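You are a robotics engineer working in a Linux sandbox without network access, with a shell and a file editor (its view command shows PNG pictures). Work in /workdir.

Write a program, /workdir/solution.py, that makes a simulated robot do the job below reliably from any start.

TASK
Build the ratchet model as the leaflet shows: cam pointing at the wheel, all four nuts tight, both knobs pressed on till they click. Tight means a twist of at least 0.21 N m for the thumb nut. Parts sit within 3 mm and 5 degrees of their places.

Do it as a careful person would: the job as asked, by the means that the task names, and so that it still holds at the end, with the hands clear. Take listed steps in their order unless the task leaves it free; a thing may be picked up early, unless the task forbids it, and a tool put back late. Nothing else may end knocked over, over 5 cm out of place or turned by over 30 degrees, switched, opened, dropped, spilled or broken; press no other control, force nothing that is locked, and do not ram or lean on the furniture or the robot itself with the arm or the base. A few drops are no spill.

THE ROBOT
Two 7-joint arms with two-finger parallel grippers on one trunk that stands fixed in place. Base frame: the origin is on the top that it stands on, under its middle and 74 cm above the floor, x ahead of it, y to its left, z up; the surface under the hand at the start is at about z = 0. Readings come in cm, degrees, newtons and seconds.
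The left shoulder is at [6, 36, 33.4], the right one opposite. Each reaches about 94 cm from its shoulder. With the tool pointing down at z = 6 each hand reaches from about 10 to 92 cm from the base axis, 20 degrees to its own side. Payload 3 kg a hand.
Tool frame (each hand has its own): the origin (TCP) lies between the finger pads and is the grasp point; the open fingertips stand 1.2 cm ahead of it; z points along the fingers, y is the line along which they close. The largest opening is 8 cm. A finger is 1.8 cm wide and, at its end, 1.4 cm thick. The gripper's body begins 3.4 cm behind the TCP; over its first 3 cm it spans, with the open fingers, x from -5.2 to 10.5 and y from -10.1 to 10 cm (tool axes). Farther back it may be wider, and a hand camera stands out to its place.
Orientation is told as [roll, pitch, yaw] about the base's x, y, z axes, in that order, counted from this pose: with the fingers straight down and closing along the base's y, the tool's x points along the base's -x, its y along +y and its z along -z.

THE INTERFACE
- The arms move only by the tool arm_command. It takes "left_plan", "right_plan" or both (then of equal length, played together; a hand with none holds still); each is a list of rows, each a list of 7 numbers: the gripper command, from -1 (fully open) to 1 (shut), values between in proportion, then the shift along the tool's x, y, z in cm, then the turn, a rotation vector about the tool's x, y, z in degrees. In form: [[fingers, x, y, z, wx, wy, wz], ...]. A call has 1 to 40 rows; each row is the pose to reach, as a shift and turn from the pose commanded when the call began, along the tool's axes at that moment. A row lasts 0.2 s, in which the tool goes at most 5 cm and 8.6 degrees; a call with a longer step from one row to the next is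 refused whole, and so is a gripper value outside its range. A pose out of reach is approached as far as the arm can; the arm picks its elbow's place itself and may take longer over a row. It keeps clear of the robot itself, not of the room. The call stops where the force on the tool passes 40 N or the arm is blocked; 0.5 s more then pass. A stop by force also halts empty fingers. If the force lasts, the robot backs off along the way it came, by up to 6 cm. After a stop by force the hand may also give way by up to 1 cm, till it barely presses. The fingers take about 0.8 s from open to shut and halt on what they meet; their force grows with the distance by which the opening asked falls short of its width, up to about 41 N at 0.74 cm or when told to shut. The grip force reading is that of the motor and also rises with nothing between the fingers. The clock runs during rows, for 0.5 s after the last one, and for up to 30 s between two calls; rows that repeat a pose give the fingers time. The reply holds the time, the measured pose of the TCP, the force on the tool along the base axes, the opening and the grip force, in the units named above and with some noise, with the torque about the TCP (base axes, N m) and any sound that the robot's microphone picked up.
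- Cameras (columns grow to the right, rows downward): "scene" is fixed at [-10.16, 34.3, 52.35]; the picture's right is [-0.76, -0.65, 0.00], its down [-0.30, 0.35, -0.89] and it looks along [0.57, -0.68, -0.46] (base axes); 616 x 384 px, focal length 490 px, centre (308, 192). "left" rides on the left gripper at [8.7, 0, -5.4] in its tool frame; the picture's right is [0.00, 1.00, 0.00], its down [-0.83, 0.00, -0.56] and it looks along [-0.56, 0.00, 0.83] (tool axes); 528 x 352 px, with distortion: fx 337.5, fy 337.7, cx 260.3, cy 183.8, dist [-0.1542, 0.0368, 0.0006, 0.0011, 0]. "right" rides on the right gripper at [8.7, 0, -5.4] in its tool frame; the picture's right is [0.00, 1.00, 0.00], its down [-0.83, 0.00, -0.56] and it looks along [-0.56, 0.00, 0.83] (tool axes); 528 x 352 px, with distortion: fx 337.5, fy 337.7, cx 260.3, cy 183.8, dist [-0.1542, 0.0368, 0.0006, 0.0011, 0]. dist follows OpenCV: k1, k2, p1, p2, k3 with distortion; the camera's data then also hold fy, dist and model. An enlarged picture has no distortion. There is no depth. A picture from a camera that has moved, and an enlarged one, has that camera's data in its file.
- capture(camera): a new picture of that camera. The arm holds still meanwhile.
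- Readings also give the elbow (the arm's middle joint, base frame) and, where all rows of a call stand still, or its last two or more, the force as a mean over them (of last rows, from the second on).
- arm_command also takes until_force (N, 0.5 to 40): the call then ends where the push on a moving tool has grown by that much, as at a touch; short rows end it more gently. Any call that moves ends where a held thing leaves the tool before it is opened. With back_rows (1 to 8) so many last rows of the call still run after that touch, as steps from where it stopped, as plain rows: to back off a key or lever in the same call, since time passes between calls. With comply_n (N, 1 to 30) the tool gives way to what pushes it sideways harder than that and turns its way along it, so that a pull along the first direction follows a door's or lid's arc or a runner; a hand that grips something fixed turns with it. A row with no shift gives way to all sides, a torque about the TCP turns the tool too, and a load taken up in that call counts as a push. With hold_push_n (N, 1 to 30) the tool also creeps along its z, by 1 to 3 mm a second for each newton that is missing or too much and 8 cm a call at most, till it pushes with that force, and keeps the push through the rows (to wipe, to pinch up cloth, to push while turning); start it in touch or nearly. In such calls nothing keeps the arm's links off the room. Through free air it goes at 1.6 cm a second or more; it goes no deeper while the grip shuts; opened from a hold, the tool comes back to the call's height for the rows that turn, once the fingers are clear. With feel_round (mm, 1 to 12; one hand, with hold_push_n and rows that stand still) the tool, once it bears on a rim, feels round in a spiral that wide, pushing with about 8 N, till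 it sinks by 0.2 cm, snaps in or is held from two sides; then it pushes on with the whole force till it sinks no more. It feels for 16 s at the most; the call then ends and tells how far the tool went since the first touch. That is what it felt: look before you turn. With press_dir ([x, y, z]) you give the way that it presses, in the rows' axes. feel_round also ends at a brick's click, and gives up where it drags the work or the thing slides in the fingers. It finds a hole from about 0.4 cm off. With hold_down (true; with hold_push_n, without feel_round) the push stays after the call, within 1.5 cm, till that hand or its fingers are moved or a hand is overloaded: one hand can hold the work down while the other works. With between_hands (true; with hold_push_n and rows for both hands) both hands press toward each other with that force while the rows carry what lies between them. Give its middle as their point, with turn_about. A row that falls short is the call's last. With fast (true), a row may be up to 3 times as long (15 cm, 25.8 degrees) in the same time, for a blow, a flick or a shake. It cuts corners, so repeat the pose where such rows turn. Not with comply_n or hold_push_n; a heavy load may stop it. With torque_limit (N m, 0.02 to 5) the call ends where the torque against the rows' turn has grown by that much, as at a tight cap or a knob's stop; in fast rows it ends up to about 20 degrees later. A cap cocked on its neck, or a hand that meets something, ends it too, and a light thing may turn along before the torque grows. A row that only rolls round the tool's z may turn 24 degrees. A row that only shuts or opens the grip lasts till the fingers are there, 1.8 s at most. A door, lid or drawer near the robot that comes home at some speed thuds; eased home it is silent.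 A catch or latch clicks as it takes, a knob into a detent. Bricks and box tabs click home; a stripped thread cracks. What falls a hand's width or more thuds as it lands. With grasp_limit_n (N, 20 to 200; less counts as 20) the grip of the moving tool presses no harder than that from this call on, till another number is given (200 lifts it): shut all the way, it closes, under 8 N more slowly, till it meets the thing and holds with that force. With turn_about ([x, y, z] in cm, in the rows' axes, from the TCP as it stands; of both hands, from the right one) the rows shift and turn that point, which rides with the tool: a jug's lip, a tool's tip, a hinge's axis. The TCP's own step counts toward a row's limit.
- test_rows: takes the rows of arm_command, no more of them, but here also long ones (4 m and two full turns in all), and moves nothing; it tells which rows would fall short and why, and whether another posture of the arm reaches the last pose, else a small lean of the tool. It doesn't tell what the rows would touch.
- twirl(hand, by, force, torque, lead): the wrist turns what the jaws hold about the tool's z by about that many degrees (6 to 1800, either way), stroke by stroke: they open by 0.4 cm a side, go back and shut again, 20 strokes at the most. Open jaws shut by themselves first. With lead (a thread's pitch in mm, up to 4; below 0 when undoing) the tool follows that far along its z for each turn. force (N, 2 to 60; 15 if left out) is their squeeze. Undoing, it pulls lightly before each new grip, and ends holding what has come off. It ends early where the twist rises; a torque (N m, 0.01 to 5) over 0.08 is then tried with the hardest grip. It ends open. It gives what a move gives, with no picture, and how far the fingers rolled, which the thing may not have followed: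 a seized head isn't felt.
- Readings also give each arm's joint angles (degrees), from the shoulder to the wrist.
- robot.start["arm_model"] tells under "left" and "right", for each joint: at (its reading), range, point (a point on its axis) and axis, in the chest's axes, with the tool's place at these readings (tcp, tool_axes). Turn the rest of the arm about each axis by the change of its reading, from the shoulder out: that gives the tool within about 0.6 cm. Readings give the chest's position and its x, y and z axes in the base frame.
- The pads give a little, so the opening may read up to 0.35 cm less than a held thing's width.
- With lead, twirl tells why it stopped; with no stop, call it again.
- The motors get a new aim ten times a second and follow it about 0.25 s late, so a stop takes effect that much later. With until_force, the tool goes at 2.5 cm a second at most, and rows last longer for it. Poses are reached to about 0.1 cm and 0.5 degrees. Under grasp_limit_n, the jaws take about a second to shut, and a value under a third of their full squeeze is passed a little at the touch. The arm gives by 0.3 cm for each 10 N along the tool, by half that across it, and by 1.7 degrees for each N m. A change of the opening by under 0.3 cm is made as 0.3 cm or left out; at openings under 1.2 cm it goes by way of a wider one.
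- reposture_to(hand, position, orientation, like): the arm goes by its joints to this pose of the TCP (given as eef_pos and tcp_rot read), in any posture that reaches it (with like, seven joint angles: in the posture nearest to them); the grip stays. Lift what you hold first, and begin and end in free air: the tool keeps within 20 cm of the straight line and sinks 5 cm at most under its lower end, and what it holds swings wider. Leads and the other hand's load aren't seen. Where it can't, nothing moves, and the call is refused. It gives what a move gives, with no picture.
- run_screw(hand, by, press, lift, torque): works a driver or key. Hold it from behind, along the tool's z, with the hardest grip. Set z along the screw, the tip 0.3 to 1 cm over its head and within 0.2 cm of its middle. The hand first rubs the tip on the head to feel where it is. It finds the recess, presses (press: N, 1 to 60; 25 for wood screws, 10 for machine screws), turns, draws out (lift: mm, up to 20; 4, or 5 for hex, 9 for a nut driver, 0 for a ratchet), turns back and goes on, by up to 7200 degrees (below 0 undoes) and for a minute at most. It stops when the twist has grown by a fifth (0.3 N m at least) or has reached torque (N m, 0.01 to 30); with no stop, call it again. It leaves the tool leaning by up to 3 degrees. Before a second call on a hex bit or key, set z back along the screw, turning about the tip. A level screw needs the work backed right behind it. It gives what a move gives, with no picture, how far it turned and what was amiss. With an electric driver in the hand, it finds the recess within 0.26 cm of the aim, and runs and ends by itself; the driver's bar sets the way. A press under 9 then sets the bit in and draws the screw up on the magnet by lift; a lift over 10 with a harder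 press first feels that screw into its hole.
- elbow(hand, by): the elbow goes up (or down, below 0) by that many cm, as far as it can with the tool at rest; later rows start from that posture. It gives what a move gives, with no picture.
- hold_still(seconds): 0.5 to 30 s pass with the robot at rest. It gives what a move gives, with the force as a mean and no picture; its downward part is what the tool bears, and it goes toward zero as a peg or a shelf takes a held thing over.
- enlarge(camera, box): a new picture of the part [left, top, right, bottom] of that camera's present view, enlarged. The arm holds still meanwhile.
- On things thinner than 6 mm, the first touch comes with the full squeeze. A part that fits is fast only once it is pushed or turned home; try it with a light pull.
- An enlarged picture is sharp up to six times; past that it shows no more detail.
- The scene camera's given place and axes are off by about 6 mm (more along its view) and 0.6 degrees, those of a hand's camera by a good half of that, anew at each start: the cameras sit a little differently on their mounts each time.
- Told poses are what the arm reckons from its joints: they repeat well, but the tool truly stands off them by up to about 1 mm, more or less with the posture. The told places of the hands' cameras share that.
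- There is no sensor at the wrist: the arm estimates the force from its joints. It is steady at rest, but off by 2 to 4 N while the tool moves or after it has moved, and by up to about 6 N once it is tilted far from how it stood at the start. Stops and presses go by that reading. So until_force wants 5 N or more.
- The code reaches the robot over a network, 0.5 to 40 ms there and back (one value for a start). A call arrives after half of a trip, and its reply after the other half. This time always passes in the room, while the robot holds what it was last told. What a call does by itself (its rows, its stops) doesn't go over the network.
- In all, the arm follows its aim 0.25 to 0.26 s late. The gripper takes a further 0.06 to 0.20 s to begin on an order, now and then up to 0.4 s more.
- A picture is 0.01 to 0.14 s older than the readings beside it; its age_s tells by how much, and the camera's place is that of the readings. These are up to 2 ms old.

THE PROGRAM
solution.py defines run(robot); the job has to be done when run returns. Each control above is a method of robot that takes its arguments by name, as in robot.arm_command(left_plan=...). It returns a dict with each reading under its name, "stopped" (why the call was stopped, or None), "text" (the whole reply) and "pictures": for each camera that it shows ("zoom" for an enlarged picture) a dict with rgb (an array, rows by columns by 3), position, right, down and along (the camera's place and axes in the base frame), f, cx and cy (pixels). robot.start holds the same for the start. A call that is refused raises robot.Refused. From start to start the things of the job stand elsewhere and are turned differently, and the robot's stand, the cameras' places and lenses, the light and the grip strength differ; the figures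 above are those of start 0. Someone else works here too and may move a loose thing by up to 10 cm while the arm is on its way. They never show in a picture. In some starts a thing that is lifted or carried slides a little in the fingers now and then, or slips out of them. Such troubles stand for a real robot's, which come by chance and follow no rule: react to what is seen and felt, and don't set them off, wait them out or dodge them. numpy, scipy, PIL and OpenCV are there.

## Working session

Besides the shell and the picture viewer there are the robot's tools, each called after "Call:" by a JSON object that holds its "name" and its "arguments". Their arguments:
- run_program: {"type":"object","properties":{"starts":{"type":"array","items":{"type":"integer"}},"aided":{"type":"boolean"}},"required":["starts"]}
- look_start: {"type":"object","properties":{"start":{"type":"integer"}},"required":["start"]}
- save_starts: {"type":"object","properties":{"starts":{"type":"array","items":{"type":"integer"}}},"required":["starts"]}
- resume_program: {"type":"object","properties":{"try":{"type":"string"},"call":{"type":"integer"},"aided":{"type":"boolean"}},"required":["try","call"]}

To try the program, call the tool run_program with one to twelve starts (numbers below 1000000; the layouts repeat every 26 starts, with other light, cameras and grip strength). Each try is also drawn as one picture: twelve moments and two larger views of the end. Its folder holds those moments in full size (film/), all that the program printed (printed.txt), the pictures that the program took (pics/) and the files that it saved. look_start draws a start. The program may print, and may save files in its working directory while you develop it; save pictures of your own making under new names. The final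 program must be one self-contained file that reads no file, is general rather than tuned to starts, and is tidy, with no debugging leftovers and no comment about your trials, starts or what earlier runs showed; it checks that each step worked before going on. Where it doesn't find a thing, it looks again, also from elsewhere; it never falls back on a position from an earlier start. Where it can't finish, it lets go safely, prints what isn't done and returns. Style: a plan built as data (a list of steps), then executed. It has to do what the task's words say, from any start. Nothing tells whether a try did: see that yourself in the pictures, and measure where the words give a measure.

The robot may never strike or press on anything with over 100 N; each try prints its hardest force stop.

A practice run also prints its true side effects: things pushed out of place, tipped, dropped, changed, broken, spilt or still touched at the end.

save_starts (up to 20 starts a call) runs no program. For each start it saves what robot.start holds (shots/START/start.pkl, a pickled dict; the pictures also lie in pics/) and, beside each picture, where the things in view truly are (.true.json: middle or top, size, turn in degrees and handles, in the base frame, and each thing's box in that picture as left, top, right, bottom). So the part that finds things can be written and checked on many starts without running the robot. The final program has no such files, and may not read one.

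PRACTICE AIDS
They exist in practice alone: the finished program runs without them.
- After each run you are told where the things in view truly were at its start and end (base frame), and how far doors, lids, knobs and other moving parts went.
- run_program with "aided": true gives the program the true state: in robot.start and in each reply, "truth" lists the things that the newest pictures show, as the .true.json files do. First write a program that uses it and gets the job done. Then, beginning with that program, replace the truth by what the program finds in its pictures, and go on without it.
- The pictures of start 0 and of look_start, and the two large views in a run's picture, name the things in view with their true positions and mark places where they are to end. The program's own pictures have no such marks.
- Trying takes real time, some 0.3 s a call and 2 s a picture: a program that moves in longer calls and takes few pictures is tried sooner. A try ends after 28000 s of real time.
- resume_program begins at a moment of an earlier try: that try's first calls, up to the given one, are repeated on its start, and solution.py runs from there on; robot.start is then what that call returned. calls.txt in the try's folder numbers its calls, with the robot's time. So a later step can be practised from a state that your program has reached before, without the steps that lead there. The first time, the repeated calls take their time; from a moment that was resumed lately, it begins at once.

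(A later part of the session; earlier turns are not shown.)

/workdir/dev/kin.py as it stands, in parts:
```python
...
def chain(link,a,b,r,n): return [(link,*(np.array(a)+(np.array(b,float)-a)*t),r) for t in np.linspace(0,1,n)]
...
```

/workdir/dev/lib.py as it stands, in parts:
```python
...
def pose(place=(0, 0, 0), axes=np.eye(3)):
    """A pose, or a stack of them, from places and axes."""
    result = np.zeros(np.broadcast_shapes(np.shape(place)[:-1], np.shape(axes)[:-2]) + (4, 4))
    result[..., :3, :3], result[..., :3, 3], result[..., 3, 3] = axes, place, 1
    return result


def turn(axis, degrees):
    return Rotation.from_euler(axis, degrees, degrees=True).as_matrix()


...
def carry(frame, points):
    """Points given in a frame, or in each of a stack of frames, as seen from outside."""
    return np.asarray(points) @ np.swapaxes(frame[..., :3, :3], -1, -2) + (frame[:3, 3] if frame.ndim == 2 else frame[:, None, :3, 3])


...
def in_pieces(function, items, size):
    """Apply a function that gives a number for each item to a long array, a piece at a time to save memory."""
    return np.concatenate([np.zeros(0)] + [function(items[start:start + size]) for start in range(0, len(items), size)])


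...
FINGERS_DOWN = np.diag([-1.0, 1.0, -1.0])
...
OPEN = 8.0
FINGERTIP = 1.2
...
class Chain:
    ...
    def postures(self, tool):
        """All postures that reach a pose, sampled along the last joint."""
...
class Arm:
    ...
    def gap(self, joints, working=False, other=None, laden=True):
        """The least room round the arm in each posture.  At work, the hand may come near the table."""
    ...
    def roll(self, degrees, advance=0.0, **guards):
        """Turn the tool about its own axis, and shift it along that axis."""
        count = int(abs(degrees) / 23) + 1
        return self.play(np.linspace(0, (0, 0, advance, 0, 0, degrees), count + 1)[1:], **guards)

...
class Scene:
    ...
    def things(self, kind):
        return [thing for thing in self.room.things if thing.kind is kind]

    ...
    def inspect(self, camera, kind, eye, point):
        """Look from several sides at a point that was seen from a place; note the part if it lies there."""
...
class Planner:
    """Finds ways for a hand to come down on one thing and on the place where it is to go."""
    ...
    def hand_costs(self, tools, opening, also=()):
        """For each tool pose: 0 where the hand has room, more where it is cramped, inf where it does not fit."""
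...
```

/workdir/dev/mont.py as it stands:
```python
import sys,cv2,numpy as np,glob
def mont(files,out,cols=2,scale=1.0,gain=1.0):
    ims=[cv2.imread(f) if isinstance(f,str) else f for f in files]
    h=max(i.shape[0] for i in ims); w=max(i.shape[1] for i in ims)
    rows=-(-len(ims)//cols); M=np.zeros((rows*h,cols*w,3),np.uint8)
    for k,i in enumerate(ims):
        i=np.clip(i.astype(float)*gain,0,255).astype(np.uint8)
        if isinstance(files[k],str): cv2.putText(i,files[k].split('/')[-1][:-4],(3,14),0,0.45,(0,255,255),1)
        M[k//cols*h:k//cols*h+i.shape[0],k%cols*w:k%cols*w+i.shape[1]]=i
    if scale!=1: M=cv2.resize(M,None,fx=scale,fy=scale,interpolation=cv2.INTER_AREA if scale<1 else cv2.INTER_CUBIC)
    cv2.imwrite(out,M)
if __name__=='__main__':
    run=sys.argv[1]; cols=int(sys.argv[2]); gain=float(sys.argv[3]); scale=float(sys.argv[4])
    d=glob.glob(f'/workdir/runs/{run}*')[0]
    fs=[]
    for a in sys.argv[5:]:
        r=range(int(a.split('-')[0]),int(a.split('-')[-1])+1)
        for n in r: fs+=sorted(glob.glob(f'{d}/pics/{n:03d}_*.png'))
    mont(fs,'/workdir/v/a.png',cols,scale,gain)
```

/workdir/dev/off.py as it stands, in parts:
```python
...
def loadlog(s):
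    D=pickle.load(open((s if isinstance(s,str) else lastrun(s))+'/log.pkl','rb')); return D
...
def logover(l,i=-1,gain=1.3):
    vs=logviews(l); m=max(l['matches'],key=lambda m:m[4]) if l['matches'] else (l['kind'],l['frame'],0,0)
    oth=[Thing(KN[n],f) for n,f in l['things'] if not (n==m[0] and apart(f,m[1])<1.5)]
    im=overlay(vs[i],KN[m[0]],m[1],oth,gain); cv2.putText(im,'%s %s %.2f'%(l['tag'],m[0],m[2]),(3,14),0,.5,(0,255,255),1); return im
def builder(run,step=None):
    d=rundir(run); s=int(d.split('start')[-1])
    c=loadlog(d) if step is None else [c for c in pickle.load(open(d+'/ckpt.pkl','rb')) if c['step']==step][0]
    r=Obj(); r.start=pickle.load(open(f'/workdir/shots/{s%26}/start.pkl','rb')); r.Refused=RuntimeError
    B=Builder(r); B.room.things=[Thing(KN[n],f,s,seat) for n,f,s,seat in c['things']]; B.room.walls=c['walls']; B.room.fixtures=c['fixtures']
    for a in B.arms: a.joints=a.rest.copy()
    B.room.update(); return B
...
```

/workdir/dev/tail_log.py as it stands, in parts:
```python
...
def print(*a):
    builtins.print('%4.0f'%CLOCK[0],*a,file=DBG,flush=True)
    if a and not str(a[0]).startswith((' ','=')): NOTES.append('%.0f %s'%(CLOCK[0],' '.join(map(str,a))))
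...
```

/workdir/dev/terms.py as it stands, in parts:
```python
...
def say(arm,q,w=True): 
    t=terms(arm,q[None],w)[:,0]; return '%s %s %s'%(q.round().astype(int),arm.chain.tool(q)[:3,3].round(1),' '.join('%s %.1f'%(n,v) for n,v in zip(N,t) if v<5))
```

```bash
cd /workdir; cat src/8_planner.py
```

```text
# ---------------------------------------------------------------- ways to take a thing and to put it down

CARRY_HEIGHT = 10.5    # of a part's underside above the table: clear of the studs and shafts
# ways out from a grasp, as (across the closing line, up); the later ones serve where there is no room for the first
LIFTS = (*((across, CARRY_HEIGHT) for across in (0, 6, -6, 3, -3, 10)), (0, 5), (8, 7), (-8, 7))
LEANS = (0, 12, -12, 24, -22, 36, -30, 45, 52, 58)
CRAMPED = 115    # a way that costs more is taken only if no lean gives a cheaper one


@dataclass
class Approach:
    """A pose at which the hand works, and the posture in free air from which the arm goes straight to it."""
    tool: np.ndarray
    joints: np.ndarray
    hover: np.ndarray
    lift: np.ndarray
    opening: float
    cost: float

    @property
    def height(self):
        """Of the tool in free air."""
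        return self.tool[2, 3] + self.lift[2]


@dataclass
class Way:
    """One hold that serves both to take a thing and to put it down.  A rough one turns the thing as it shuts."""
    arm: Arm
    thing: Thing
    take: Approach
    put: Approach
    rough: bool = False


def finger_depth(lean):
    """How far below the TCP the fingers reach when the tool leans about the closing line."""
    return FINGERTIP * np.cos(np.radians(lean)) + 0.9 * np.abs(np.sin(np.radians(lean)))


def grip_for(kind, yaw, lean):
    """The tool's pose in a part's frame, with the fingertips at their height."""
    return upright(0, 0, kind.tips + finger_depth(lean), yaw) @ pose(axes=turn("y", lean) @ FINGERS_DOWN)


def turned_round(kind, frame):
    """The poses that are as good as this one for a part of this kind."""
    return [frame] if kind.closing else [frame @ upright(0, 0, 0, yaw) for yaw in range(0, 360, 15)]


def stances(arms, leans):
    """Pairs of an arm and a lean: upright before leaning, the first arm before the second."""
    return sorted(itertools.product(arms, leans), key=lambda pair: abs(pair[1]) + 20 * arms.index(pair[0]))


def lifts_from(frame):
    """Straight ways up from a part's place: to the height of carrying, or for a high place to a little less."""
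    return [(0, CARRY_HEIGHT - less - frame[2, 3]) for less in ((0, 1, 1.8) if frame[2, 3] > 5 else (0,))]


def release_opening(kind):
    return kind.width + 0.45


class Planner:
    """Finds ways for a hand to come down on one thing and on the place where it is to go."""

    def __init__(self, room, thing):
        room.update([thing])
        self.room, self.thing, self.kind = room, thing, thing.kind
        self.others = [other for other in room.things if other is not thing]
        self.feet = np.vstack([GUARDS[GUARD_LINK == 0] + (x, y, 0.1, 0) for x, y in SHOULDERS.values()])
        self.near, self.wide = grown(room.fixtures, 0.25), grown(room.fixtures, 1)

    def hand_costs(self, tools, opening, also=()):
        """For each tool pose: 0 where the hand has room, more where it is cramped, inf where it does not fit."""
        hand = guards_at(opening)[GUARD_LINK == HAND]

        def costs_of(tools):
            points = carry(tools, hand_points(opening))
            walls = self.room.to_walls(points).min(1)
            if length(tools[:, :2, 3]).min() < 25:
                walls = np.minimum(walls, 0.5 + ball_gaps(points, np.zeros(points.shape[1]), MAST[:22, :3], MAST[:22, 3]))
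            near, wide = ((points[..., 2] - at_cells(heights, points)).min(1) for heights in (self.near, self.wide))
            gaps = np.where((walls < 0.6) | (near < 0.15), 0, to_shoulder(tools).clip(None, 1))
            for thing in (*self.others, *also):
                close = (gaps > 0.15) & (length(tools[:, :2, 3] - thing.frame[:2, 3]) < thing.kind.extent + 16)
                gaps[close] = np.minimum(gaps[close], thing.clearance(points[close]).min(1))
            return np.where(gaps > 0.15, 10.0 * (walls < 1.6) + 10.0 * (wide < 0.15) + 20 * (1 - gaps), np.inf)

        def to_shoulder(tools):
            return ball_gaps(carry(tools, hand[:, :3]), hand[:, 3], self.feet[:, :3], self.feet[:, 3]) - 0.1

        tools = np.reshape(tools, (-1, 4, 4))
        costs, free = np.full(len(tools), np.inf), in_pieces(to_shoulder, tools, 2000) > 0.15
        costs[free] = in_pieces(costs_of, tools[free], 72)
        return costs

    def approaches(self, arm, tools, openings, lifts, also=(), extra_costs=0):
        """Ways to reach any of some tool poses from above, the cheap ones first."""
        tools = np.array(tools)
        fits = np.array([self.hand_costs(tools, opening, also) + 4 * rank for rank, opening in enumerate(openings)]) + extra_costs
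        for failed in arm.failed:
            unlike = np.abs((tools - failed) * (2, 2, 2, 0.3)).max((1, 2))
            fits += np.where(unlike > 0.2, 20 * (1 - unlike).clip(0), np.inf)
        order = np.argsort(fits.min(0))[:np.isfinite(fits.min(0)).sum()]
        for batch in (order[start:start + 24] for start in range(0, min(len(order), 720), 24)):
            postures = [arm.chain.postures(tool) for tool in tools[batch]]
            joints, which = np.vstack(postures), np.repeat(batch, list(map(len, postures)))
            roomy = arm.roomy(joints)
            joints, which = joints[roomy], which[roomy]
            for rank, (across, up) in enumerate(lifts if roomy.any() else ()):
                shifts = across * np.cross(tools[which, :3, 1], (0, 0, 1)) + (0, 0, up)
                hovers, costs = arm.rises(joints, shifts)
                costs = costs + fits.min(0)[which] + 8 * rank
                bests = (np.where(which == index, costs, np.inf).argmin() for index in set(which[costs < np.inf]))
                for k in sorted(bests, key=lambda k: costs[k]):
                    tool, opening = tools[which[k]], openings[fits[:, which[k]].argmin()]
                    steps = np.outer((0.12, 0.25, 0.45, 0.7, 1), shifts[k])
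                    if self.hand_costs(pose(steps) @ tool, opening, also).max() < np.inf and (not across or self.clears(steps)):
                        yield Approach(tool, joints[k], hovers[k], shifts[k], opening, costs[k])

    def clears(self, shifts):
        """Whether the thing, so shifted, stays clear of the others."""
        points = carry(self.thing.frame, self.kind.corners) + shifts[:, None]
        return all(thing.clearance(points).min() > 0.4 for thing in self.others)

    def puts(self, arm, grip, goals, facing=None):
        """Ways to bring the thing to any of some goals; with the camera towards a point, if one is given."""
        tools = np.array([frame @ grip for goal in goals for frame in turned_round(self.kind, goal)])
        costs = 0 if facing is None else 10 + (tools[:, :2, 0] * (facing - tools[:, :2, 3])).sum(1)
        return self.approaches(arm, tools, [release_opening(self.kind)], lifts_from(goals[0]), (), costs)

    def ways(self, arms, start, goals, leans=LEANS, facing=None):
        """Proper holds that take the thing from a pose to any of some goals, best first."""
        kind, openings = self.kind, (self.kind.width + 1.6, self.kind.width + 0.8)
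        for yaws in [kind.closing] if kind.closing else [(0,), (5, 10)]:
            found = []
            for arm, lean in stances(arms, leans):
                for rank, grip in enumerate(grip_for(kind, yaw, lean) for yaw in yaws):
                    tools = [frame @ grip for frame in turned_round(kind, start)]
                    takes = list(itertools.islice(self.approaches(arm, tools, openings, LIFTS, [Thing(kind, start)], 0.6 * rank), 3))
                    put = first(self.puts(arm, grip, goals, None if kind.closing else facing)) if takes else None
                    found += [Way(arm, self.thing, take, put) for take in takes if put]
                found.sort(key=lambda way: way.take.cost + way.put.cost)
                while found and found[0].take.cost + found[0].put.cost < CRAMPED:
                    yield found.pop(0)
            yield from found

    def sweep(self, arm):
        """An upright hold on a round thing from which the hand can turn far, and how far it can."""
        grip, opening, angles = grip_for(self.kind, 0, 0), self.kind.width + 0.8, np.arange(-155.0, 156, 5)
        tools, options = [frame @ grip for frame in turned_round(self.kind, self.thing.frame)], []
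        for approach in self.approaches(arm, tools, [opening], lifts_from(self.thing.frame)):
            turns = angles[angles >= approach.joints[6]] - approach.joints[6]
            joints = approach.joints + turns[:, None] * np.eye(7)[6]
            free = arm.gap(joints, working=True, other=arm.other.rest) > 0.7
            free &= self.hand_costs(arm.chain.tool(joints), opening) < np.inf
            stroke = turns[np.logical_and.accumulate(free)].max(initial=0)
            options += [(approach.cost + 6000 / stroke, approach, stroke)] if stroke > 60 else []
        return min(options, key=lambda option: option[0], default=None)

    def pinches(self, headings, count=30000):
        """Holds picked at random on the thing as it lies: the tool poses, the points pinched, and how poor each hold is."""
        kind, frame, random = self.kind, self.thing.frame, self.room.random
        leans, heights = random.uniform(-42, 62, count), random.uniform(0.4, kind.height - 0.35, count)
        axes = turn("yz", np.c_[leans, random.choice(headings, count)]) @ FINGERS_DOWN
        anchors = carry(frame, np.c_[random.choice(kind.spine, count), np.zeros(count), heights])
        offsets = random.uniform((-0.7, -3, -0.3), (0.7, 3, 0.9), (count, 3))
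        offsets[::2, 1] = 0
        places = anchors - (axes @ offsets[..., None])[..., 0]
        places[:, 2] = np.maximum(places[:, 2], lowest(frame, kind.corners).clip(0) + 0.22 + finger_depth(leans))
        across, aside, ahead = ((anchors - places)[:, None] @ axes)[:, 0].T
        inside = np.minimum(0.9 - np.abs(across), FINGERTIP - ahead)    # how far within the pads the point lies
        widths = in_pieces(lambda lines: np.ptp(lines @ kind.corners.T, axis=1), axes[:, :, 1] @ frame[:3, :3], 2000)
        costs = (30 * (0.8 - inside).clip(0) + (2 + 2 * anchors[:, 2]) * np.abs(aside) + 0.1 * np.abs(leans)
                 + 2 * length(anchors - self.thing.centre) + 2 * (widths - widths.min()))
        return pose(places, axes)[inside > 0.25], anchors[inside > 0.25], costs[inside > 0.25]

    def rough_ways(self, arms, spots, headings=range(360), swing=0):
        """Holds at any turn and off the middle: the shutting fingers pull the thing in.

        On the way to one of the spots it may be swung about the closing line, towards upright."""
        (tools, anchors, costs), random = self.pinches(headings), self.room.random
        swings = random.choice((1, -1), len(tools)) * swing * random.uniform(0.85, 1, len(tools))
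        swung = pose(axes=Rotation.from_rotvec(tools[:, :3, 1] * swings[:, None], degrees=True).as_matrix()) @ pose(-anchors)
        ends, frames = swung @ tools, swung @ self.thing.frame
        ends[:, :3, 3] -= ends[:, :3, 1] * (ends[:, :3, 1] * ends[:, :3, 3]).sum(1)[:, None]
        ends[:, 2, 3] -= in_pieces(lambda some: lowest(some, self.kind.corners), frames, 2000)
        drops = (0.2 - in_pieces(lowest_of_hand, ends, 2000)).clip(0)
        ends[:, 2, 3] += drops
        askew = np.abs(tilt_of(frames) - (tilt_of(self.thing.frame) - swing))
        costs = costs + 20 * drops + askew
        good = np.flatnonzero((drops < 0.7) & (askew < 15) & ((costs < 42) | (not swing)))
        good = good[in_pieces(lowest_of_hand, tools[good], 2000) > 0.15]
        good = good[self.hand_costs(tools[good], 2.0) < np.inf]
        tools, ends, costs = tools[good], ends[good], costs[good]
        for arm in arms if len(good) else ():
            for take in itertools.islice(self.approaches(arm, tools, (3.2, 4.5, 6.2, OPEN), LIFTS, [self.thing], costs), 8):
                end = ends[np.abs(tools - take.tool).sum((1, 2)).argmin()]
                puts = (put for spot in spots for put in self.approaches(
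                    arm, [upright(*spot, yaw) @ end for yaw in range(0, 360, 15)], [max(take.opening, 4.5)], LIFTS[:1]))
                yield from (Way(arm, self.thing, take, put, rough=True) for put in itertools.islice(puts, 1))

    def rightings(self, arms):
        """Holds that take a toppled thing to a free spot and turn it towards upright, or at least get it into the open."""
        frame, spots = self.thing.frame, list(self.free_spots(arms))
        tilt = tilt_of(frame)
        if tilt < 35:
            yield from self.ways(arms, frame, [upright(*spot, yaw) for spot in spots[:3] for yaw in range(0, 360, 60)])
        if tilt < 150:
            heading = np.degrees(np.arctan2(frame[1, 2], frame[0, 2]))
            yield from self.rough_ways(arms, spots, (heading, heading + 180), min(tilt, 90))
        else:
            yield from self.rough_ways(arms, spots, yaw_of(frame) + np.arange(90, 450, 180 if self.kind.closing else 5), 90)
        yield from self.rough_ways(arms, spots)

    def slides(self, arms, count=1500):
        """Ways to reach into a corner, set one open finger on the thing and draw it out.

        Each is the arm, its approach outside the corner, and the shift from there to the thing."""
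        random, centre, lift = self.room.random, self.thing.centre, np.array([0, 0, 7.0])
        shifts = np.array([7 * turn("z", heading)[:, 0] for heading in range(0, 360, 10)])
        to_robot = np.min([length((centre + shifts)[:, :2] - foot) for foot in [(0, 0), *SHOULDERS.values()]], 0)
        shifts = shifts[np.argsort(-to_robot.clip(None, 24) - self.room.to_walls(centre + shifts).clip(None, 12))[:8]]
        shares = np.linspace(0.25, 1, 4)[:, None]
        shifts = [shift for shift in shifts if self.clears(shares * shift)]
        top = (*centre[:2], carry(self.thing.frame, self.kind.corners)[:, 2].max())
        for arm, _ in itertools.product(arms, range(60)):
            axes = turn("yxz", random.uniform((-15, -11, 0), (15, 11, 360), (count, 3))) @ FINGERS_DOWN
            tips = random.uniform((-0.6, 4.3, FINGERTIP), (0.6, 4.9, FINGERTIP), (count, 3))
            tips[::2, 1] *= -1
            tools = pose(top, axes) @ pose(-tips)
            tools = tools[(lowest_of_hand(tools) > 0.4) & (self.hand_costs(tools, OPEN) < np.inf)]
            for tool in tools[:10]:
                joints = arm.chain.postures(tool)
                joints = joints[arm.roomy(joints)]
                for shift in shifts if len(joints) else ():
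                    path, possible = arm.chain.follow(joints, shift)
                    hovers, costs = arm.rises(path[-1], lift)
                    gaps = arm.gap(path, working=True, other=arm.other.rest).min(0) * possible * (costs < np.inf)
                    best, way_out = gaps.argmax(), np.vstack([shares * shift, shift + shares * lift])
                    if gaps[best] > 0.3 and self.hand_costs(pose(way_out) @ tool, OPEN).max() < np.inf:
                        yield arm, Approach(pose(shift) @ tool, path[-1, best], hovers[best], lift, OPEN, -gaps[best]), -shift

    def free_spots(self, arms, reserved=False):
        """Places on the table with room for the thing and for a hand, the most open one first."""
        heights = np.maximum(self.room.heights([self.thing]), reserved * np.float32(BASE.height))
        clear, open_above = (ndimage.distance_transform_edt(heights <= limit) * CELL for limit in (0, 4.5))
        clear = clear - max(self.kind.extent, self.kind.height * self.thing.toppled)
        robot = np.min([length(MAP[..., :2] - foot) for foot in [(0, 0)] + [arm.chain.foot[:2, 3] for arm in arms]], 0)
        scores = np.minimum.reduce([4 * clear, open_above, self.room.to_walls(MAP), robot - 11]).clip(None, 12)
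        scores -= 0.05 * length(MAP[..., :2] - (34, -25)) + 99 * ((clear < 1) | (scores < 3) | (MAP[..., 0] < 14))
        for _ in range(6):
            spot = MAP[np.unravel_index(scores.argmax(), CELLS)]
            if scores.max() > -50:
                yield spot
            scores[length(MAP - spot) < 8] = -99

    def stops(self, arms, goal, leans, reserved=False):
        """For some free spots: the poses on each from which a hold takes the thing to its goal, if it has one."""
        for spot in self.free_spots(arms, reserved):
            frames = [upright(*spot, yaw) for yaw in range(0, 360, 30 if self.kind.closing else 360)]
            if frames := [frame for frame in frames if goal is None or any(self.ways(arms, frame, [goal], leans))]:
                yield frames

    def relays(self, arms, goal, leans, reserved=False):
        """Holds that take the thing to a stop on the way to its goal."""
        spots = []
        for frames in itertools.islice(self.stops(arms, goal, leans, reserved), 3):
            spots.append(frames[0][:3, 3])
            yield from self.ways(arms, self.thing.frame, frames)
        yield from self.rough_ways(arms, spots) if spots else ()


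# ---------------------------------------------------------------- drawing the base out to where the hands can work on it

GRIP_ON_POSTS = [(*MAIN_POST, FACE + 1.6)] + [(*stud, FACE + 5.8) for stud in STUDS]
# places on the base, and how far from a shoulder they must be for the work on them
ROOM_FOR_WORKS, ROOM_FOR_SPACERS, ROOM_FOR_NUTS = (PAWL_PINS + BLOCK_PINS + [MAIN_POST], 21.0), (STUDS, 19.5), (STUDS, 22.5)
POST_OPENING = 3.0
GYRATION = 66.0    # cm squared: how the base's friction is spread, and so how readily it turns when it is drawn


@dataclass
class Haul:
    """A straight pull on one of the base's posts."""
    arm: Arm
    post: np.ndarray
    take: Approach
    shift: np.ndarray
    swept: np.ndarray     # the cells of the map that it needs free
    blockers: list


def crowding(room, arms, frames, need, spare=0.0):
    """For each pose of the base: by how many cm some places on it are too near the robot's body or the fixed things."""
    places, radius = need
    places = np.array([carry(frame, [(*place, 0) for place in places]) for frame in frames])
    shoulders = np.min([length(places[..., :2] - arm.chain.foot[:2, 3]) for arm in arms], 0)
    tall = np.minimum(at_cells(ndimage.distance_transform_edt(room.fixtures < 9) * CELL, places), room.to_walls(places) - 6)
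    room_left = np.min([shoulders - radius, length(places) - min(radius - 4, 15.5), tall - 7], 0)
    return (spare - room_left).clip(0).sum(1)


def drawn_along(frame, post, way, distance):
    """The poses that the base takes, cm by cm, when one of its posts is drawn along a direction."""
    frames = [frame]
    for _ in range(distance):
        place = carry(frames[-1], post) * (1, 1, 0)
        lever = place[:2] - frames[-1][:2, 3]
        spin = np.degrees((lever[0] * way[1] - lever[1] * way[0]) / (GYRATION + lever @ lever))
        frames.append(upright(*place + way, spin) @ pose(-place) @ frames[-1])
    return frames


def hauls(room, arms, base, need):
    """Pulls that bring the base nearer to meeting a need for room, best first."""
    planner, slab, options = Planner(room, base), BASE.prisms[0], []
    rim = np.vstack([np.linspace(a, b, 8) for a, b in zip(slab.corners([0]), np.roll(slab.corners([0]), 1, 0))])
    outlines = [np.vstack([carry(thing.frame, prism.corners([0])) for prism in thing.kind.prisms]) for thing in planner.others]
    points, firsts = np.vstack(outlines), np.cumsum([0] + list(map(len, outlines)))[:-1]
    for post, heading in itertools.product(np.array(GRIP_ON_POSTS), range(0, 360, 15)):
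        way = turn("z", heading)[:, 0]
        frames = drawn_along(base.frame, post, way, 14)
        gaps = np.array([length((np.abs(carry(inverse(frame), points)[:, :2]) - slab.outline[0]).clip(0)) for frame in frames])
        gaps = np.minimum.reduceat(gaps, firsts, axis=1)
        blocking = np.logical_or.accumulate(gaps < np.minimum(gaps[0] - 0.3, 2.5 + 0.1 * np.arange(15)[:, None]))
        stuck = np.logical_or.accumulate([at_cells(planner.wide, carry(frame, rim)).any() for frame in frames])
        pushed = max(0, (base.frame[:3, :3] @ post) @ -way)
        options += [(blocking[n] @ [2.5 + 0.6 * thing.kind.extent for thing in planner.others] + (0.3 + 0.05 * pushed) * n, post, heading, frames[:n + 1], blocking[n])
                    for n in range(2, 15) if not stuck[n]]
    ends = [option[3][-1] for option in options] + [base.frame]
    now, later = (crowding(room, arms, ends, need, spare=1.2) for need in (need, ROOM_FOR_NUTS))
    costs = 8 * now[:-1] + 0.6 * later[:-1].clip(None, 20) + 3 * (later[:-1] > 1) + [option[0] for option in options]
    for index in (index for index in np.argsort(costs)[:200] if now[index] < 0.7 * now[-1]):
        _, post, heading, frames, blocking = options[index]
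        shift, blockers = (len(frames) - 1) * turn("z", heading)[:, 0], list(itertools.compress(planner.others, blocking))
        planner.others = [thing for thing in room.things if thing is not base and thing not in blockers]
        tools = [upright(*carry(base.frame, post), heading + side) @ pose(axes=FINGERS_DOWN) for side in (90, 270)]
        tools = [tool for tool in tools if all(
            planner.hand_costs(pose(share * shift) @ tool, POST_OPENING, [Thing(BASE, frame)]) < np.inf
            for share, frame in zip(np.linspace(0, 1, len(frames)), frames))]
        for arm in arms if tools else ():
            for take in planner.approaches(arm, tools, [POST_OPENING], [(0, CARRY_HEIGHT + 1 - post[2])], [base]):
                path, possible = arm.chain.follow(take.joints[None], shift)
                if (possible and arm.gap(path, working=True, other=arm.other.rest).min() > 0.5
                        and arm.rises(path[-1], take.lift)[1] < np.inf):
                    swept = np.max([outline_mask(Thing(BASE, frame), slab)[0] for frame in frames], 0)
                    yield Haul(arm, post, take, shift, grown(swept, 4), blockers)
        planner.others = [thing for thing in room.things if thing is not base]
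```

```bash
cd /workdir/dev; cat off.py; cat terms.py; sed -n 1,40p study.py
```

```text
import os,sys,time,pickle,glob,json,re; sys.path.insert(0,'/workdir/dev')
from lib import *
from mont import mont
np.set_printoptions(precision=2,suppress=True,linewidth=170)
class Obj: pass
def world(s):
    r=Obj(); r.start=pickle.load(open(f'/workdir/shots/{s%26}/start.pkl','rb')); r.Refused=RuntimeError
    room=Room(); R=Arm(r,'right',room); L=Arm(r,'left',room); R.other,L.other=L,R
    return room,{'right':Camera(R),'left':Camera(L)}
def unpack(d,cams):
    v=View.__new__(View); v.camera=cams[d['side']]; v.tool=d['tool']; v.opening=d['opening']; v.joints=d['joints']; v.other_joints=d['other']
    v.rgb=cv2.imdecode(d['png'],1); v.size=np.array(v.rgb.shape[1::-1]); v.focal=d['focal']; v.middle=d['middle']
    return v
def survey(s):
    f=sorted(glob.glob(f'/workdir/runs/*_start{s}/survey.pkl'))[-1]
    room,cams=world(s)
    return room,cams,[[unpack(d,cams) for d in g] for g in pickle.load(open(f,'rb'))]
def bgr(v,gain=1): return np.clip(v.rgb[:,:,::-1]*float(gain),0,255).astype('u1').copy()
def truth(s):
    seen={}
    for f in glob.glob(f'/workdir/shots/{s%26}/pics/*.true.json'):
        d=json.load(open(f))
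        for t in (d if isinstance(d,list) else d.get('things',d)): seen[(t['name'],tuple(t['centre']))]=t
    return list(seen.values())
def overlay(v,kind,frame,others=(),gain=1.3,k=1,reach=0.1):
    im=bgr(v,gain)
    if k!=1: im=cv2.resize(im,None,fx=k,fy=k,interpolation=cv2.INTER_CUBIC)
    e=find_edges(v,kind,frame,others,reach)
    if len(e.points)==0: return im
    ok=e.strong&(np.abs(e.misses(frame))<np.hypot(.05,1.2*e.scales))
    for (u,w),o in zip((v.project(carry(frame,e.points))+.5)*k-.5,ok): cv2.circle(im,(int(round(u)),int(round(w))),1,(0,255,0) if o else (0,0,255),-1)
    return im
KN={k.name:k for k in KINDS}
def lastrun(s): return sorted(glob.glob(f'/workdir/runs/*_start{s}'))[-1]
def mapimg(s,D):
    room,cams,G=survey(s); top=0;n=0
    for g in G:
        a,seen=flatten(g,lambda v:v.smooth,MAP); top=top+a*seen[...,None]; n=n+seen
    im=np.clip(top/np.maximum(n,1)[...,None]*1.3,0,255)[...,::-1].astype('u1').copy()
    f=D['fixtures']>0; im[f]=im[f]*0.6+np.array([0,0,90])
    for nrm,o in D['walls']: im[np.abs(MAP[...,:2]@nrm-o)<.2]=(0,255,255)
    for name,fr,*_ in D["things"]:
        for p in KN[name].prisms:
            cv2.polylines(im,[np.int32(cell_of(carry(fr,p.corners([0])))[:,::-1]*16)],True,(255,255,0),1,shift=4)
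    return im[::-1,::-1].copy()
def loadlog(s):
    D=pickle.load(open((s if isinstance(s,str) else lastrun(s))+'/log.pkl','rb')); return D
def logviews(l,s=0):
    room,cams=world(s); vs=[unpack(d,cams) for d in l['views']]
    vs[0].camera.mount=l['views'][0]['mount'].copy(); vs[0].camera.tint=l['views'][0]['tint']; return vs
def logover(l,i=-1,gain=1.3):
    vs=logviews(l); m=max(l['matches'],key=lambda m:m[4]) if l['matches'] else (l['kind'],l['frame'],0,0)
    oth=[Thing(KN[n],f) for n,f in l['things'] if not (n==m[0] and apart(f,m[1])<1.5)]
    im=overlay(vs[i],KN[m[0]],m[1],oth,gain); cv2.putText(im,'%s %s %.2f'%(l['tag'],m[0],m[2]),(3,14),0,.5,(0,255,255),1); return im
def builder(run,step=None):
    d=rundir(run); s=int(d.split('start')[-1])
    c=loadlog(d) if step is None else [c for c in pickle.load(open(d+'/ckpt.pkl','rb')) if c['step']==step][0]
    r=Obj(); r.start=pickle.load(open(f'/workdir/shots/{s%26}/start.pkl','rb')); r.Refused=RuntimeError
    B=Builder(r); B.room.things=[Thing(KN[n],f,s,seat) for n,f,s,seat in c['things']]; B.room.walls=c['walls']; B.room.fixtures=c['fixtures']
    for a in B.arms: a.joints=a.rest.copy()
    B.room.update(); return B
def rundir(run): return '/workdir/runs/'+run if os.path.isdir('/workdir/runs/'+run) else sorted(glob.glob('/workdir/runs/%s*'%run))[-1]
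from off import *
N='table wall mast other oguard guard hand fore'.split()
def terms(arm,q,working=True):
    keep=np.min; got=[]
    def spy(a,*k,**kw):
        if isinstance(a,list) and len(a)==8: got.append(np.array(a))
        return keep(a,*k,**kw)
    np.min=spy
    try: arm.gap(q,working=working,other=arm.other.rest)
    finally: np.min=keep
    return got[-1]
def say(arm,q,w=True): 
    t=terms(arm,q[None],w)[:,0]; return '%s %s %s'%(q.round().astype(int),arm.chain.tool(q)[:3,3].round(1),' '.join('%s %.1f'%(n,v) for n,v in zip(N,t) if v<5))
from terms import *
EXTRA={0:[('cover',42.5,-17,-90)],10:[('cover',42.5,13,-90)],6:[('red pawl',18.8,-69.0,82)],11:[('cam',14.9,14.8,-45)],12:[('cam',28.8,5.2,-55)],14:[('spring block',14.3,-47.6,143)],20:[('spring block',24.95,-80.9,-43)]}
def setup(s):
    c=pickle.load(open(f'/workdir/v/map{s}.pkl','rb'))
    r=Obj(); r.start=pickle.load(open(f'/workdir/shots/{s%26}/start.pkl','rb')); r.Refused=RuntimeError
    B=Builder(r); B.room.things=[Thing(KN[n],f,su) for n,f,su,_ in c['things']]; B.room.walls=c['walls']; B.room.fixtures=c['fixtures']
    for n,x,y,a in EXTRA.get(s,[]):
        if KN[n] in B.scene.missing(): B.room.things.append(Thing(KN[n],upright(x,y,0,a)))
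    for a in B.arms: a.joints=a.rest.copy()
    B.room.update(); return B
def tag(w):
    l=180-tilt_of(w.take.tool); l*=np.sign(w.take.tool[2,0]+1e-9)
    return '%s%.0f%s'%(w.arm.side[0],l,'~'*w.rough+'_'*int(w.take.lift[2]<8)+'/'*int(length(w.take.lift[:2])>1))
def study(s):
    B=setup(s); out=[]; t0=time.time()
    def goto(arm,q,what):
        B.room.update([arm.load]); arm.other.joints=arm.other.rest.copy(); t=time.time()
        try: arm.route(q)
        except Trouble: out.append('\n   !path(%s) %s -> %s\n'%(what,say(arm,arm.joints,False),say(arm,q,False)))
        if time.time()-t>4: out.append('slow(%s %.0f)'%(what,time.time()-t))
        arm.joints=q.copy(); B.arm=arm
    def take(w):
        goto(w.arm,w.take.hover,'take '+w.thing.kind.name[:4]); w.arm.load,w.arm.grip=w.thing,inverse(w.thing.frame)@w.take.tool; w.arm.grip=inverse(w.arm.grip)
        goto(w.arm,w.put.hover,'put '+w.thing.kind.name[:4]); w.arm.load=None; w.thing.frame=levelled(w.put.tool@w.arm.grip)
        if 180-tilt_of(w.take.tool)>25 or w.arm.side=='left' or w.take.lift[2]<8 or length(w.take.lift[:2])>1: out.append('%s:%s'%(w.thing.kind.name[:3],tag(w)))
        B.last=w.thing
    def relay(w): out.append('>'+w.thing.kind.name[:3]+'~'*w.rough); take(w); w.thing.frame[2,3]=0
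    def draw(h):
        goto(h.arm,h.take.hover,'haul'); n=round(length(h.shift)); out.append('H%d'%n); B.scene.move_base(drawn_along(B.base.frame,h.post,h.shift/length(h.shift),n)[-1])
    def slide(th,arm,ap,shift): goto(arm,ap.hover,'slide'); out.append('SLIDE'); th.frame=pose(-shift)@th.frame
    B.slide_out=slide
    B.take,B.relay,B.draw_base=take,relay,draw; B.scene.find=lambda *a:0
    for i,step in enumerate(PLAN):
        try:
            if step.action is Builder.make_room: B.make_room(*step.arguments)
            if step.action is Builder.put:
                p=step.arguments[0]; B.fetch(p); B.last.seat=raised(p.seat,p.rest); B.scene.move_base(B.base.frame)
            if step.action is Builder.tighten:
                pl=Planner(B.room,B.seated(step.arguments[0])); o=[x for a in B.arms if (x:=pl.sweep(a))]
                if not o or max(x[2] for x in o)<150: out.append('!sweep%s'%[int(x[2]) for x in o])
```

```bash
cd /workdir; ls runs/068_start31/film | head -20; ls runs/068_start31/pics | tail -5; cat src/5_views.py
```

```text
00_0s.png
01_33s.png
02_72s.png
03_123s.png
04_173s.png
05_283s.png
06_391s.png
07_542s.png
08_707s.png
09_874s.png
10_1025s.png
11_1169s.png
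900_zoom.png
903_zoom.json
903_zoom.png
906_zoom.json
906_zoom.png


# ---------------------------------------------------------------- the hand cameras

LENS = pose((8.66, 0, -5.35), np.array([[0, 1, 0], [-0.8268, 0, -0.5625], [-0.5625, 0, 0.8268]]).T)

TINTS = {    # hue (degrees) and saturation of the parts' colours, with the table taken as grey
    "cream": (-15, 55, 0.075, 0.26), "bronze": (-3, 38, 0.24, 0.85), "yellow": (10, 48, 0.85, 9),
    "green": (60, 140, 0.2, 9), "red": (-42, -8, 0.55, 9), "purple": (-105, -46, 0.22, 9)}


class View:
    """An undistorted picture and the place it was taken from."""

    def __init__(self, picture, camera):
        arm = camera.arm
        self.camera, self.tool, self.opening = camera, arm.tool, arm.width
        self.joints, self.other_joints = arm.joints, arm.other.joints
        self.rgb = np.asarray(picture["rgb"])
        self.size = np.array(self.rgb.shape[1::-1])
        self.focal, self.middle = picture["f"], np.array([picture["cx"], picture["cy"]]) - 0.5

    @property
    def frame(self):
        return self.tool @ LENS @ screw(self.camera.mount)

    def project(self, points, frame=None):
        local = carry(inverse(self.frame if frame is None else frame), points)
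        return local[..., :2] / np.maximum(local[..., 2:], 0.1) * self.focal + self.middle

    def on_level(self, pixels, height):
        frame, pixels = self.frame, np.asarray(pixels, float)
        rays = np.concatenate([(pixels - self.middle) / self.focal, np.ones_like(pixels[..., :1])], -1) @ frame[:3, :3].T
        return frame[:3, 3] + rays * (height - frame[2, 3]) / rays[..., 2:]

    def aimed_at(self):
        """Where the camera's axis meets the table."""
        return self.on_level(self.middle, 0)

    def holds(self, pixels, border=0):
        return ((pixels >= border) & (pixels <= self.size - 1 - border)).all(-1)

    @property
    @lru_cache(6)
    def smooth(self):
        return cv2.GaussianBlur(self.rgb.astype(np.float32), (0, 0), 1.0)

    @property
    @lru_cache(6)
    def tones(self):
        """Brightness and two colour differences, all as logarithms."""
        return np.log(self.smooth + 4) @ np.float32([[0.333, 0.707, -0.408], [0.333, 0, 0.816], [0.333, -0.707, -0.408]])

    def evidence(self, colour):
        """How much each pixel speaks for a part of that colour."""
        if colour in ("steel", "black"):
            return self.tones[..., 0] * (1 if colour == "steel" else -1)
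        warm, green = np.moveaxis(self.tones[..., 1:] - self.camera.tint, -1, 0)
        hue, saturation = np.degrees(np.arctan2(green, warm)), np.hypot(warm, green)
        first, last, least, most = TINTS[colour]
        return np.float32((hue > first) & (hue < last) & (saturation > least) & (saturation < most))

    def coloured(self, colour):
        """1 where a pixel can belong to a part of that colour, however the part lies."""
        dark = self.tones[..., 0] < np.median(self.tones[..., 0]) - 0.5
        dull = length(self.tones[..., 1:] - self.camera.tint) < 0.28
        return np.float32({"black": dark & dull, "steel": ~dark & dull}[colour]) if colour not in TINTS else self.evidence(colour)

    @property
    @lru_cache(6)
    def unblocked(self):
        """1 where the robot itself is not in the picture."""
        mask, frame, arm = np.ones(self.size[::-1], np.float32), self.frame, self.camera.arm
        for prism in hand_prisms(self.opening)[:6]:
            fill(mask, self.project(carry(self.tool, prism.corners() * (1.1, 1, 1))), 0)
        centres = np.vstack([MAST[:, :3], arm.other.chain.balls(self.other_joints),
                             arm.chain.balls(self.joints)[BALL_LINK < 5]])
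        radii = np.r_[MAST[:, 3], BALLS[:, 3], BALLS[BALL_LINK < 5, 3]]
        rim = disc(1, 0, 0).corners([0])
        for centre, radius in zip(centres, radii):
            if carry(inverse(frame), centre)[2] > radius:
                facing = Rotation.align_vectors([centre - frame[:3, 3]], [(0, 0, 1)])[0].as_matrix()
                fill(mask, self.project(carry(pose(centre, facing), rim * radius)), 0)
        return mask


def stitched(views):
    """One view made of several that have just been taken from one place."""
    focal = views[0].focal
    low = np.min([-view.middle / view.focal for view in views], 0)
    high = np.max([(view.size - 1 - view.middle) / view.focal for view in views], 0)
    middle, size = -low * focal, np.int32((high - low) * focal)
    rgb = np.tile(np.uint8(np.median(views[0].rgb, (0, 1))), (*size[::-1], 1))
    for view in views:
        scale = focal / view.focal
        shift = np.c_[scale * np.eye(2), middle - scale * view.middle]
        rgb = cv2.warpAffine(view.rgb, shift, size.tolist(), rgb, borderMode=cv2.BORDER_TRANSPARENT)
    return View({"rgb": rgb, "f": focal, "cx": middle[0] + 0.5, "cy": middle[1] + 0.5}, views[0].camera)


def flatten(views, image_of, points):
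    """What the views show at a grid of points: the values, and where there are any."""
    total, count = 0, 0
    for view in views:
        across, down = np.float32(np.moveaxis(view.project(points), -1, 0))
        seen = cv2.remap(view.unblocked, across, down, cv2.INTER_NEAREST)
        values = cv2.remap(image_of(view), across, down, cv2.INTER_LINEAR, borderMode=cv2.BORDER_REPLICATE)
        total, count = total + (values.T * seen.T).T, count + seen
    return (total.T / np.maximum(count, 1).T).T, count > 0


def grid(corner, cell, cells, level):
    x, y = np.meshgrid(*(start + cell * np.arange(count) for start, count in zip(corner, cells)), indexing="ij")
    return np.stack([x, y, np.full_like(x, level)], -1)


class Camera:
    """The camera on one hand, with the error of its mounting as far as it has been measured."""

    def __init__(self, arm):
        self.arm, self.mount, self.calibrated, self.tint = arm, np.zeros(6), False, None
        self.data = arm.robot.start["pictures"][arm.side]
        self.size = np.array(self.data["rgb"].shape[1::-1])

    def cut(self, box):
        reply = self.arm.robot.enlarge(camera=self.arm.side, box=[int(edge) for edge in box])
        return View(reply["pictures"]["zoom"], self)

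    def wide(self):
        return self.cut([0, 0, *self.size])

    def quarters(self):
        half = self.size * 0.52
        return [self.cut(np.r_[corner, corner + half]) for corner in itertools.product(*zip((0, 0), self.size - half))]

    def close(self, point, radius):
        """An enlargement that shows a ball of that radius round a point."""
        local = carry(inverse(self.arm.tool @ LENS @ screw(self.mount)), point)
        ray, depth = local[:2] / max(local[2], 1), max(local[2], 1)
        k1, k2 = self.data.get("dist", [0, 0])[:2]
        spread = min(ray @ ray, 1)
        middle = (self.data["cx"], self.data["cy"]) + self.data["f"] * ray * (1 + k1 * spread + k2 * spread ** 2)
        half = self.size * np.clip(self.data["f"] * radius / depth / self.size[1], 1 / 12, 1 / 2)
        middle = np.clip(middle, half, self.size - half)
        return self.cut(np.r_[middle - half, middle + half])

    def aim(self, eye, target):
        """Take the camera to a place from which it looks at a point."""
        along = np.subtract(target, eye) / length(np.subtract(target, eye))
        level = Rotation.align_vectors([along], [(0, 0, -1)])[0].as_matrix() @ FINGERS_DOWN
        self.arm.go([pose(eye, level @ turn("z", roll)) @ inverse(LENS) for roll in range(0, 360, 15)])
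```

```bash
cd /workdir/dev; export OMP_NUM_THREADS=1 OPENBLAS_NUM_THREADS=1; cat > _a.py <<'EOF'
from off import *
D=loadlog('/workdir/runs/068_start31')
ims=[]
for k in (129,132):
    l=D['log'][k]
    for i in range(len(l['views'])): ims.append(logover(l,i))
mont(ims,3,'/workdir/v/m.png') if 0 else None
import inspect; print(inspect.signature(mont))
h=np.vstack([np.hstack(ims[:3]),np.hstack(ims[3:6])]) if len(ims)>=6 else np.hstack(ims)
cv2.imwrite('/workdir/v/m.png',h)
print(D['walls']); 
for n,f,*_ in D['things']: print(n,f[:3,3])
EOF
python3 _a.py
```

```text
(files, out, cols=2, scale=1.0, gain=1.0)
[(array([0., 1.]), np.float64(-52.7)), (array([-1.,  0.]), np.float64(-72.75))]
base [27.69 -9.48 -0.03]
green pawl [ 23.78 -13.58   1.57]
red pawl [22.29 -7.77  1.57]
yellow knob [ 40.81 -23.98   0.  ]
thumb nut [ 41.17 -33.08  -0.  ]
thumb nut [ 35.36 -24.96   0.  ]
thumb nut [ 44.26 -40.47  -0.  ]
thumb nut [ 31.38 -30.84   0.  ]
spring block [ 27.23 -14.96   1.57]
spacer [ 20.46 -17.53   1.57]
spacer [ 39.62 -46.64   0.  ]
spacer [ 34.46 -35.61   0.  ]
cam [ 24.78 -10.22   1.57]
purple knob [ 37.87 -40.45   0.  ]
cover [42.86 14.58 -0.  ]
wheel [31.37 -8.54  2.57]
bush [31.37 -8.54  1.57]
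spring block [24.65 -4.89  1.57]
spacer [ 13.75 -37.67   0.87]
```

View /workdir/v/m.png

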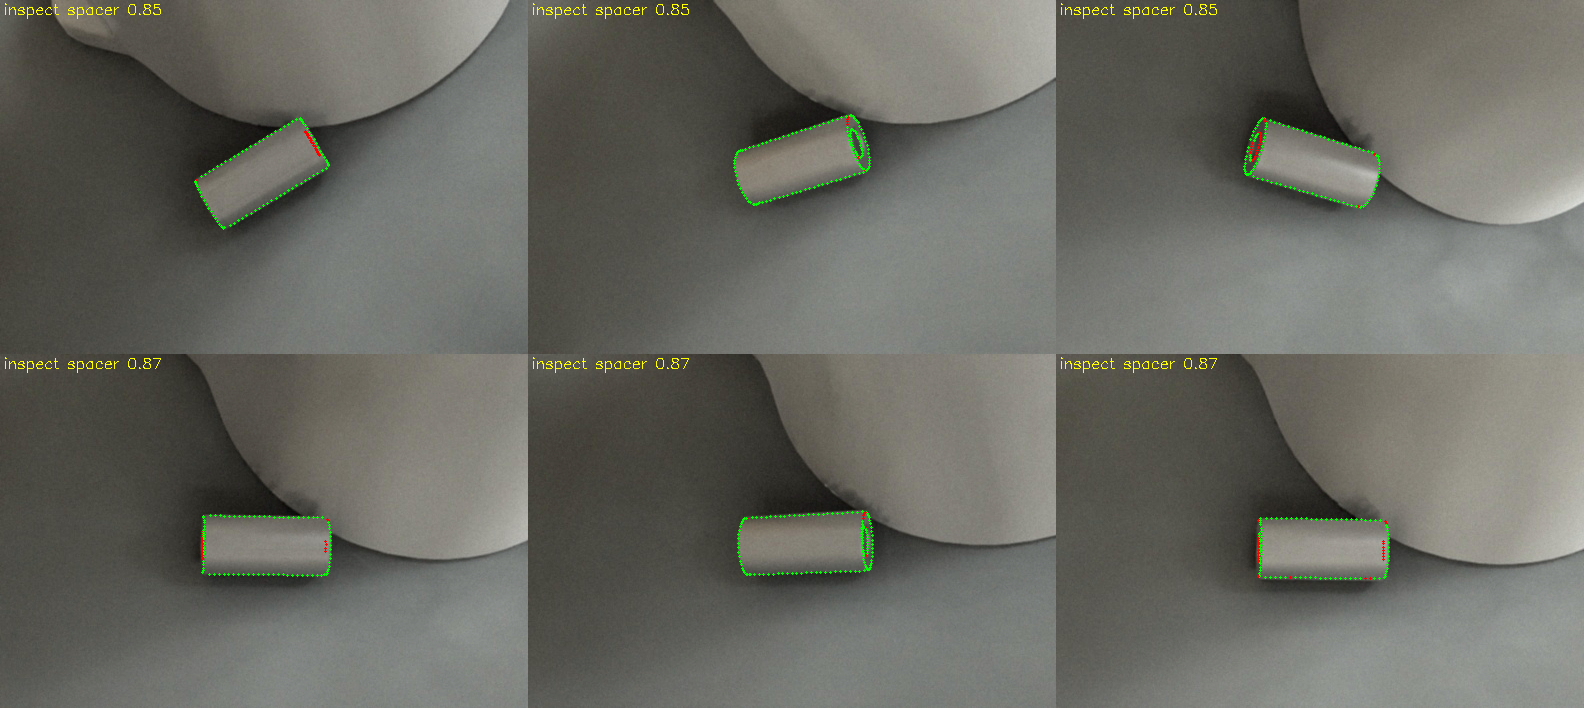

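```bash
cd /workdir/dev; export OMP_NUM_THREADS=1 OPENBLAS_NUM_THREADS=1; cat > _a.py <<'EOF'
from terms import *
B=builder('068_start31'); th=B.room.things[-1]; P=Planner(B.room,th); rnd=np.random.default_rng(0)
print(th.centre)
for opening in (0.0,3.0,OPEN):
    n=60000
    lean=rnd.uniform(-75,75,n); roll=rnd.uniform(-25,25,n); yaw=rnd.uniform(0,360,n)
    axes=turn('yxz',np.c_[lean,roll,yaw])@FINGERS_DOWN
    s=rnd.uniform(0.3,3.4,n)
    tops=carry(th.frame,np.c_[0*s,0*s,s]); tops[:,2]=1.76
    side=rnd.choice((-1,1),n)
    tips=np.c_[-0.9*np.sign(axes[:,2,0]),side*(opening/2+0.7),np.full(n,FINGERTIP)]
    tools=pose(tops,axes)@pose(-tips)
    ok=in_pieces(lowest_of_hand,tools,2000)>0.3
    c=np.full(n,np.inf); c[ok]=P.hand_costs(tools[ok],opening); idx=np.flatnonzero(c<np.inf)
    print('opening',opening,len(idx),'lean',np.percentile(np.abs(lean[idx]),[0,50,100]) if len(idx) else '', 's',np.percentile(s[idx],[0,50,100]) if len(idx) else '')
    for arm in B.arms:
        k=0;reach=0;best=(-99,None)
        for i in idx[:300]:
            q=arm.chain.postures(tools[i])
            if len(q):
                reach+=1; g=arm.gap(q,working=True,other=arm.other.rest); k+=g.max()>0.3
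                if g.max()>best[0]: best=(g.max(),q[g.argmax()],lean[i],roll[i],yaw[i],s[i])
        print('  ',arm.side,'reach',reach,'roomy',k, say(arm,best[1]) if reach else '',np.round(best[2:]) if reach else '')
EOF
time python3 _a.py
```

```text
[ 14.24 -39.49   0.87]
opening 0.0 0 lean  s 
   right reach 0 roomy 0  
   left reach 0 roomy 0  
opening 3.0 0 lean  s 
   right reach 0 roomy 0  
   left reach 0 roomy 0  
opening 8.0 0 lean  s 
   right reach 0 roomy 0  
   left reach 0 roomy 0  
real	0m1.609s
user	0m1.220s
sys	0m0.145s
```

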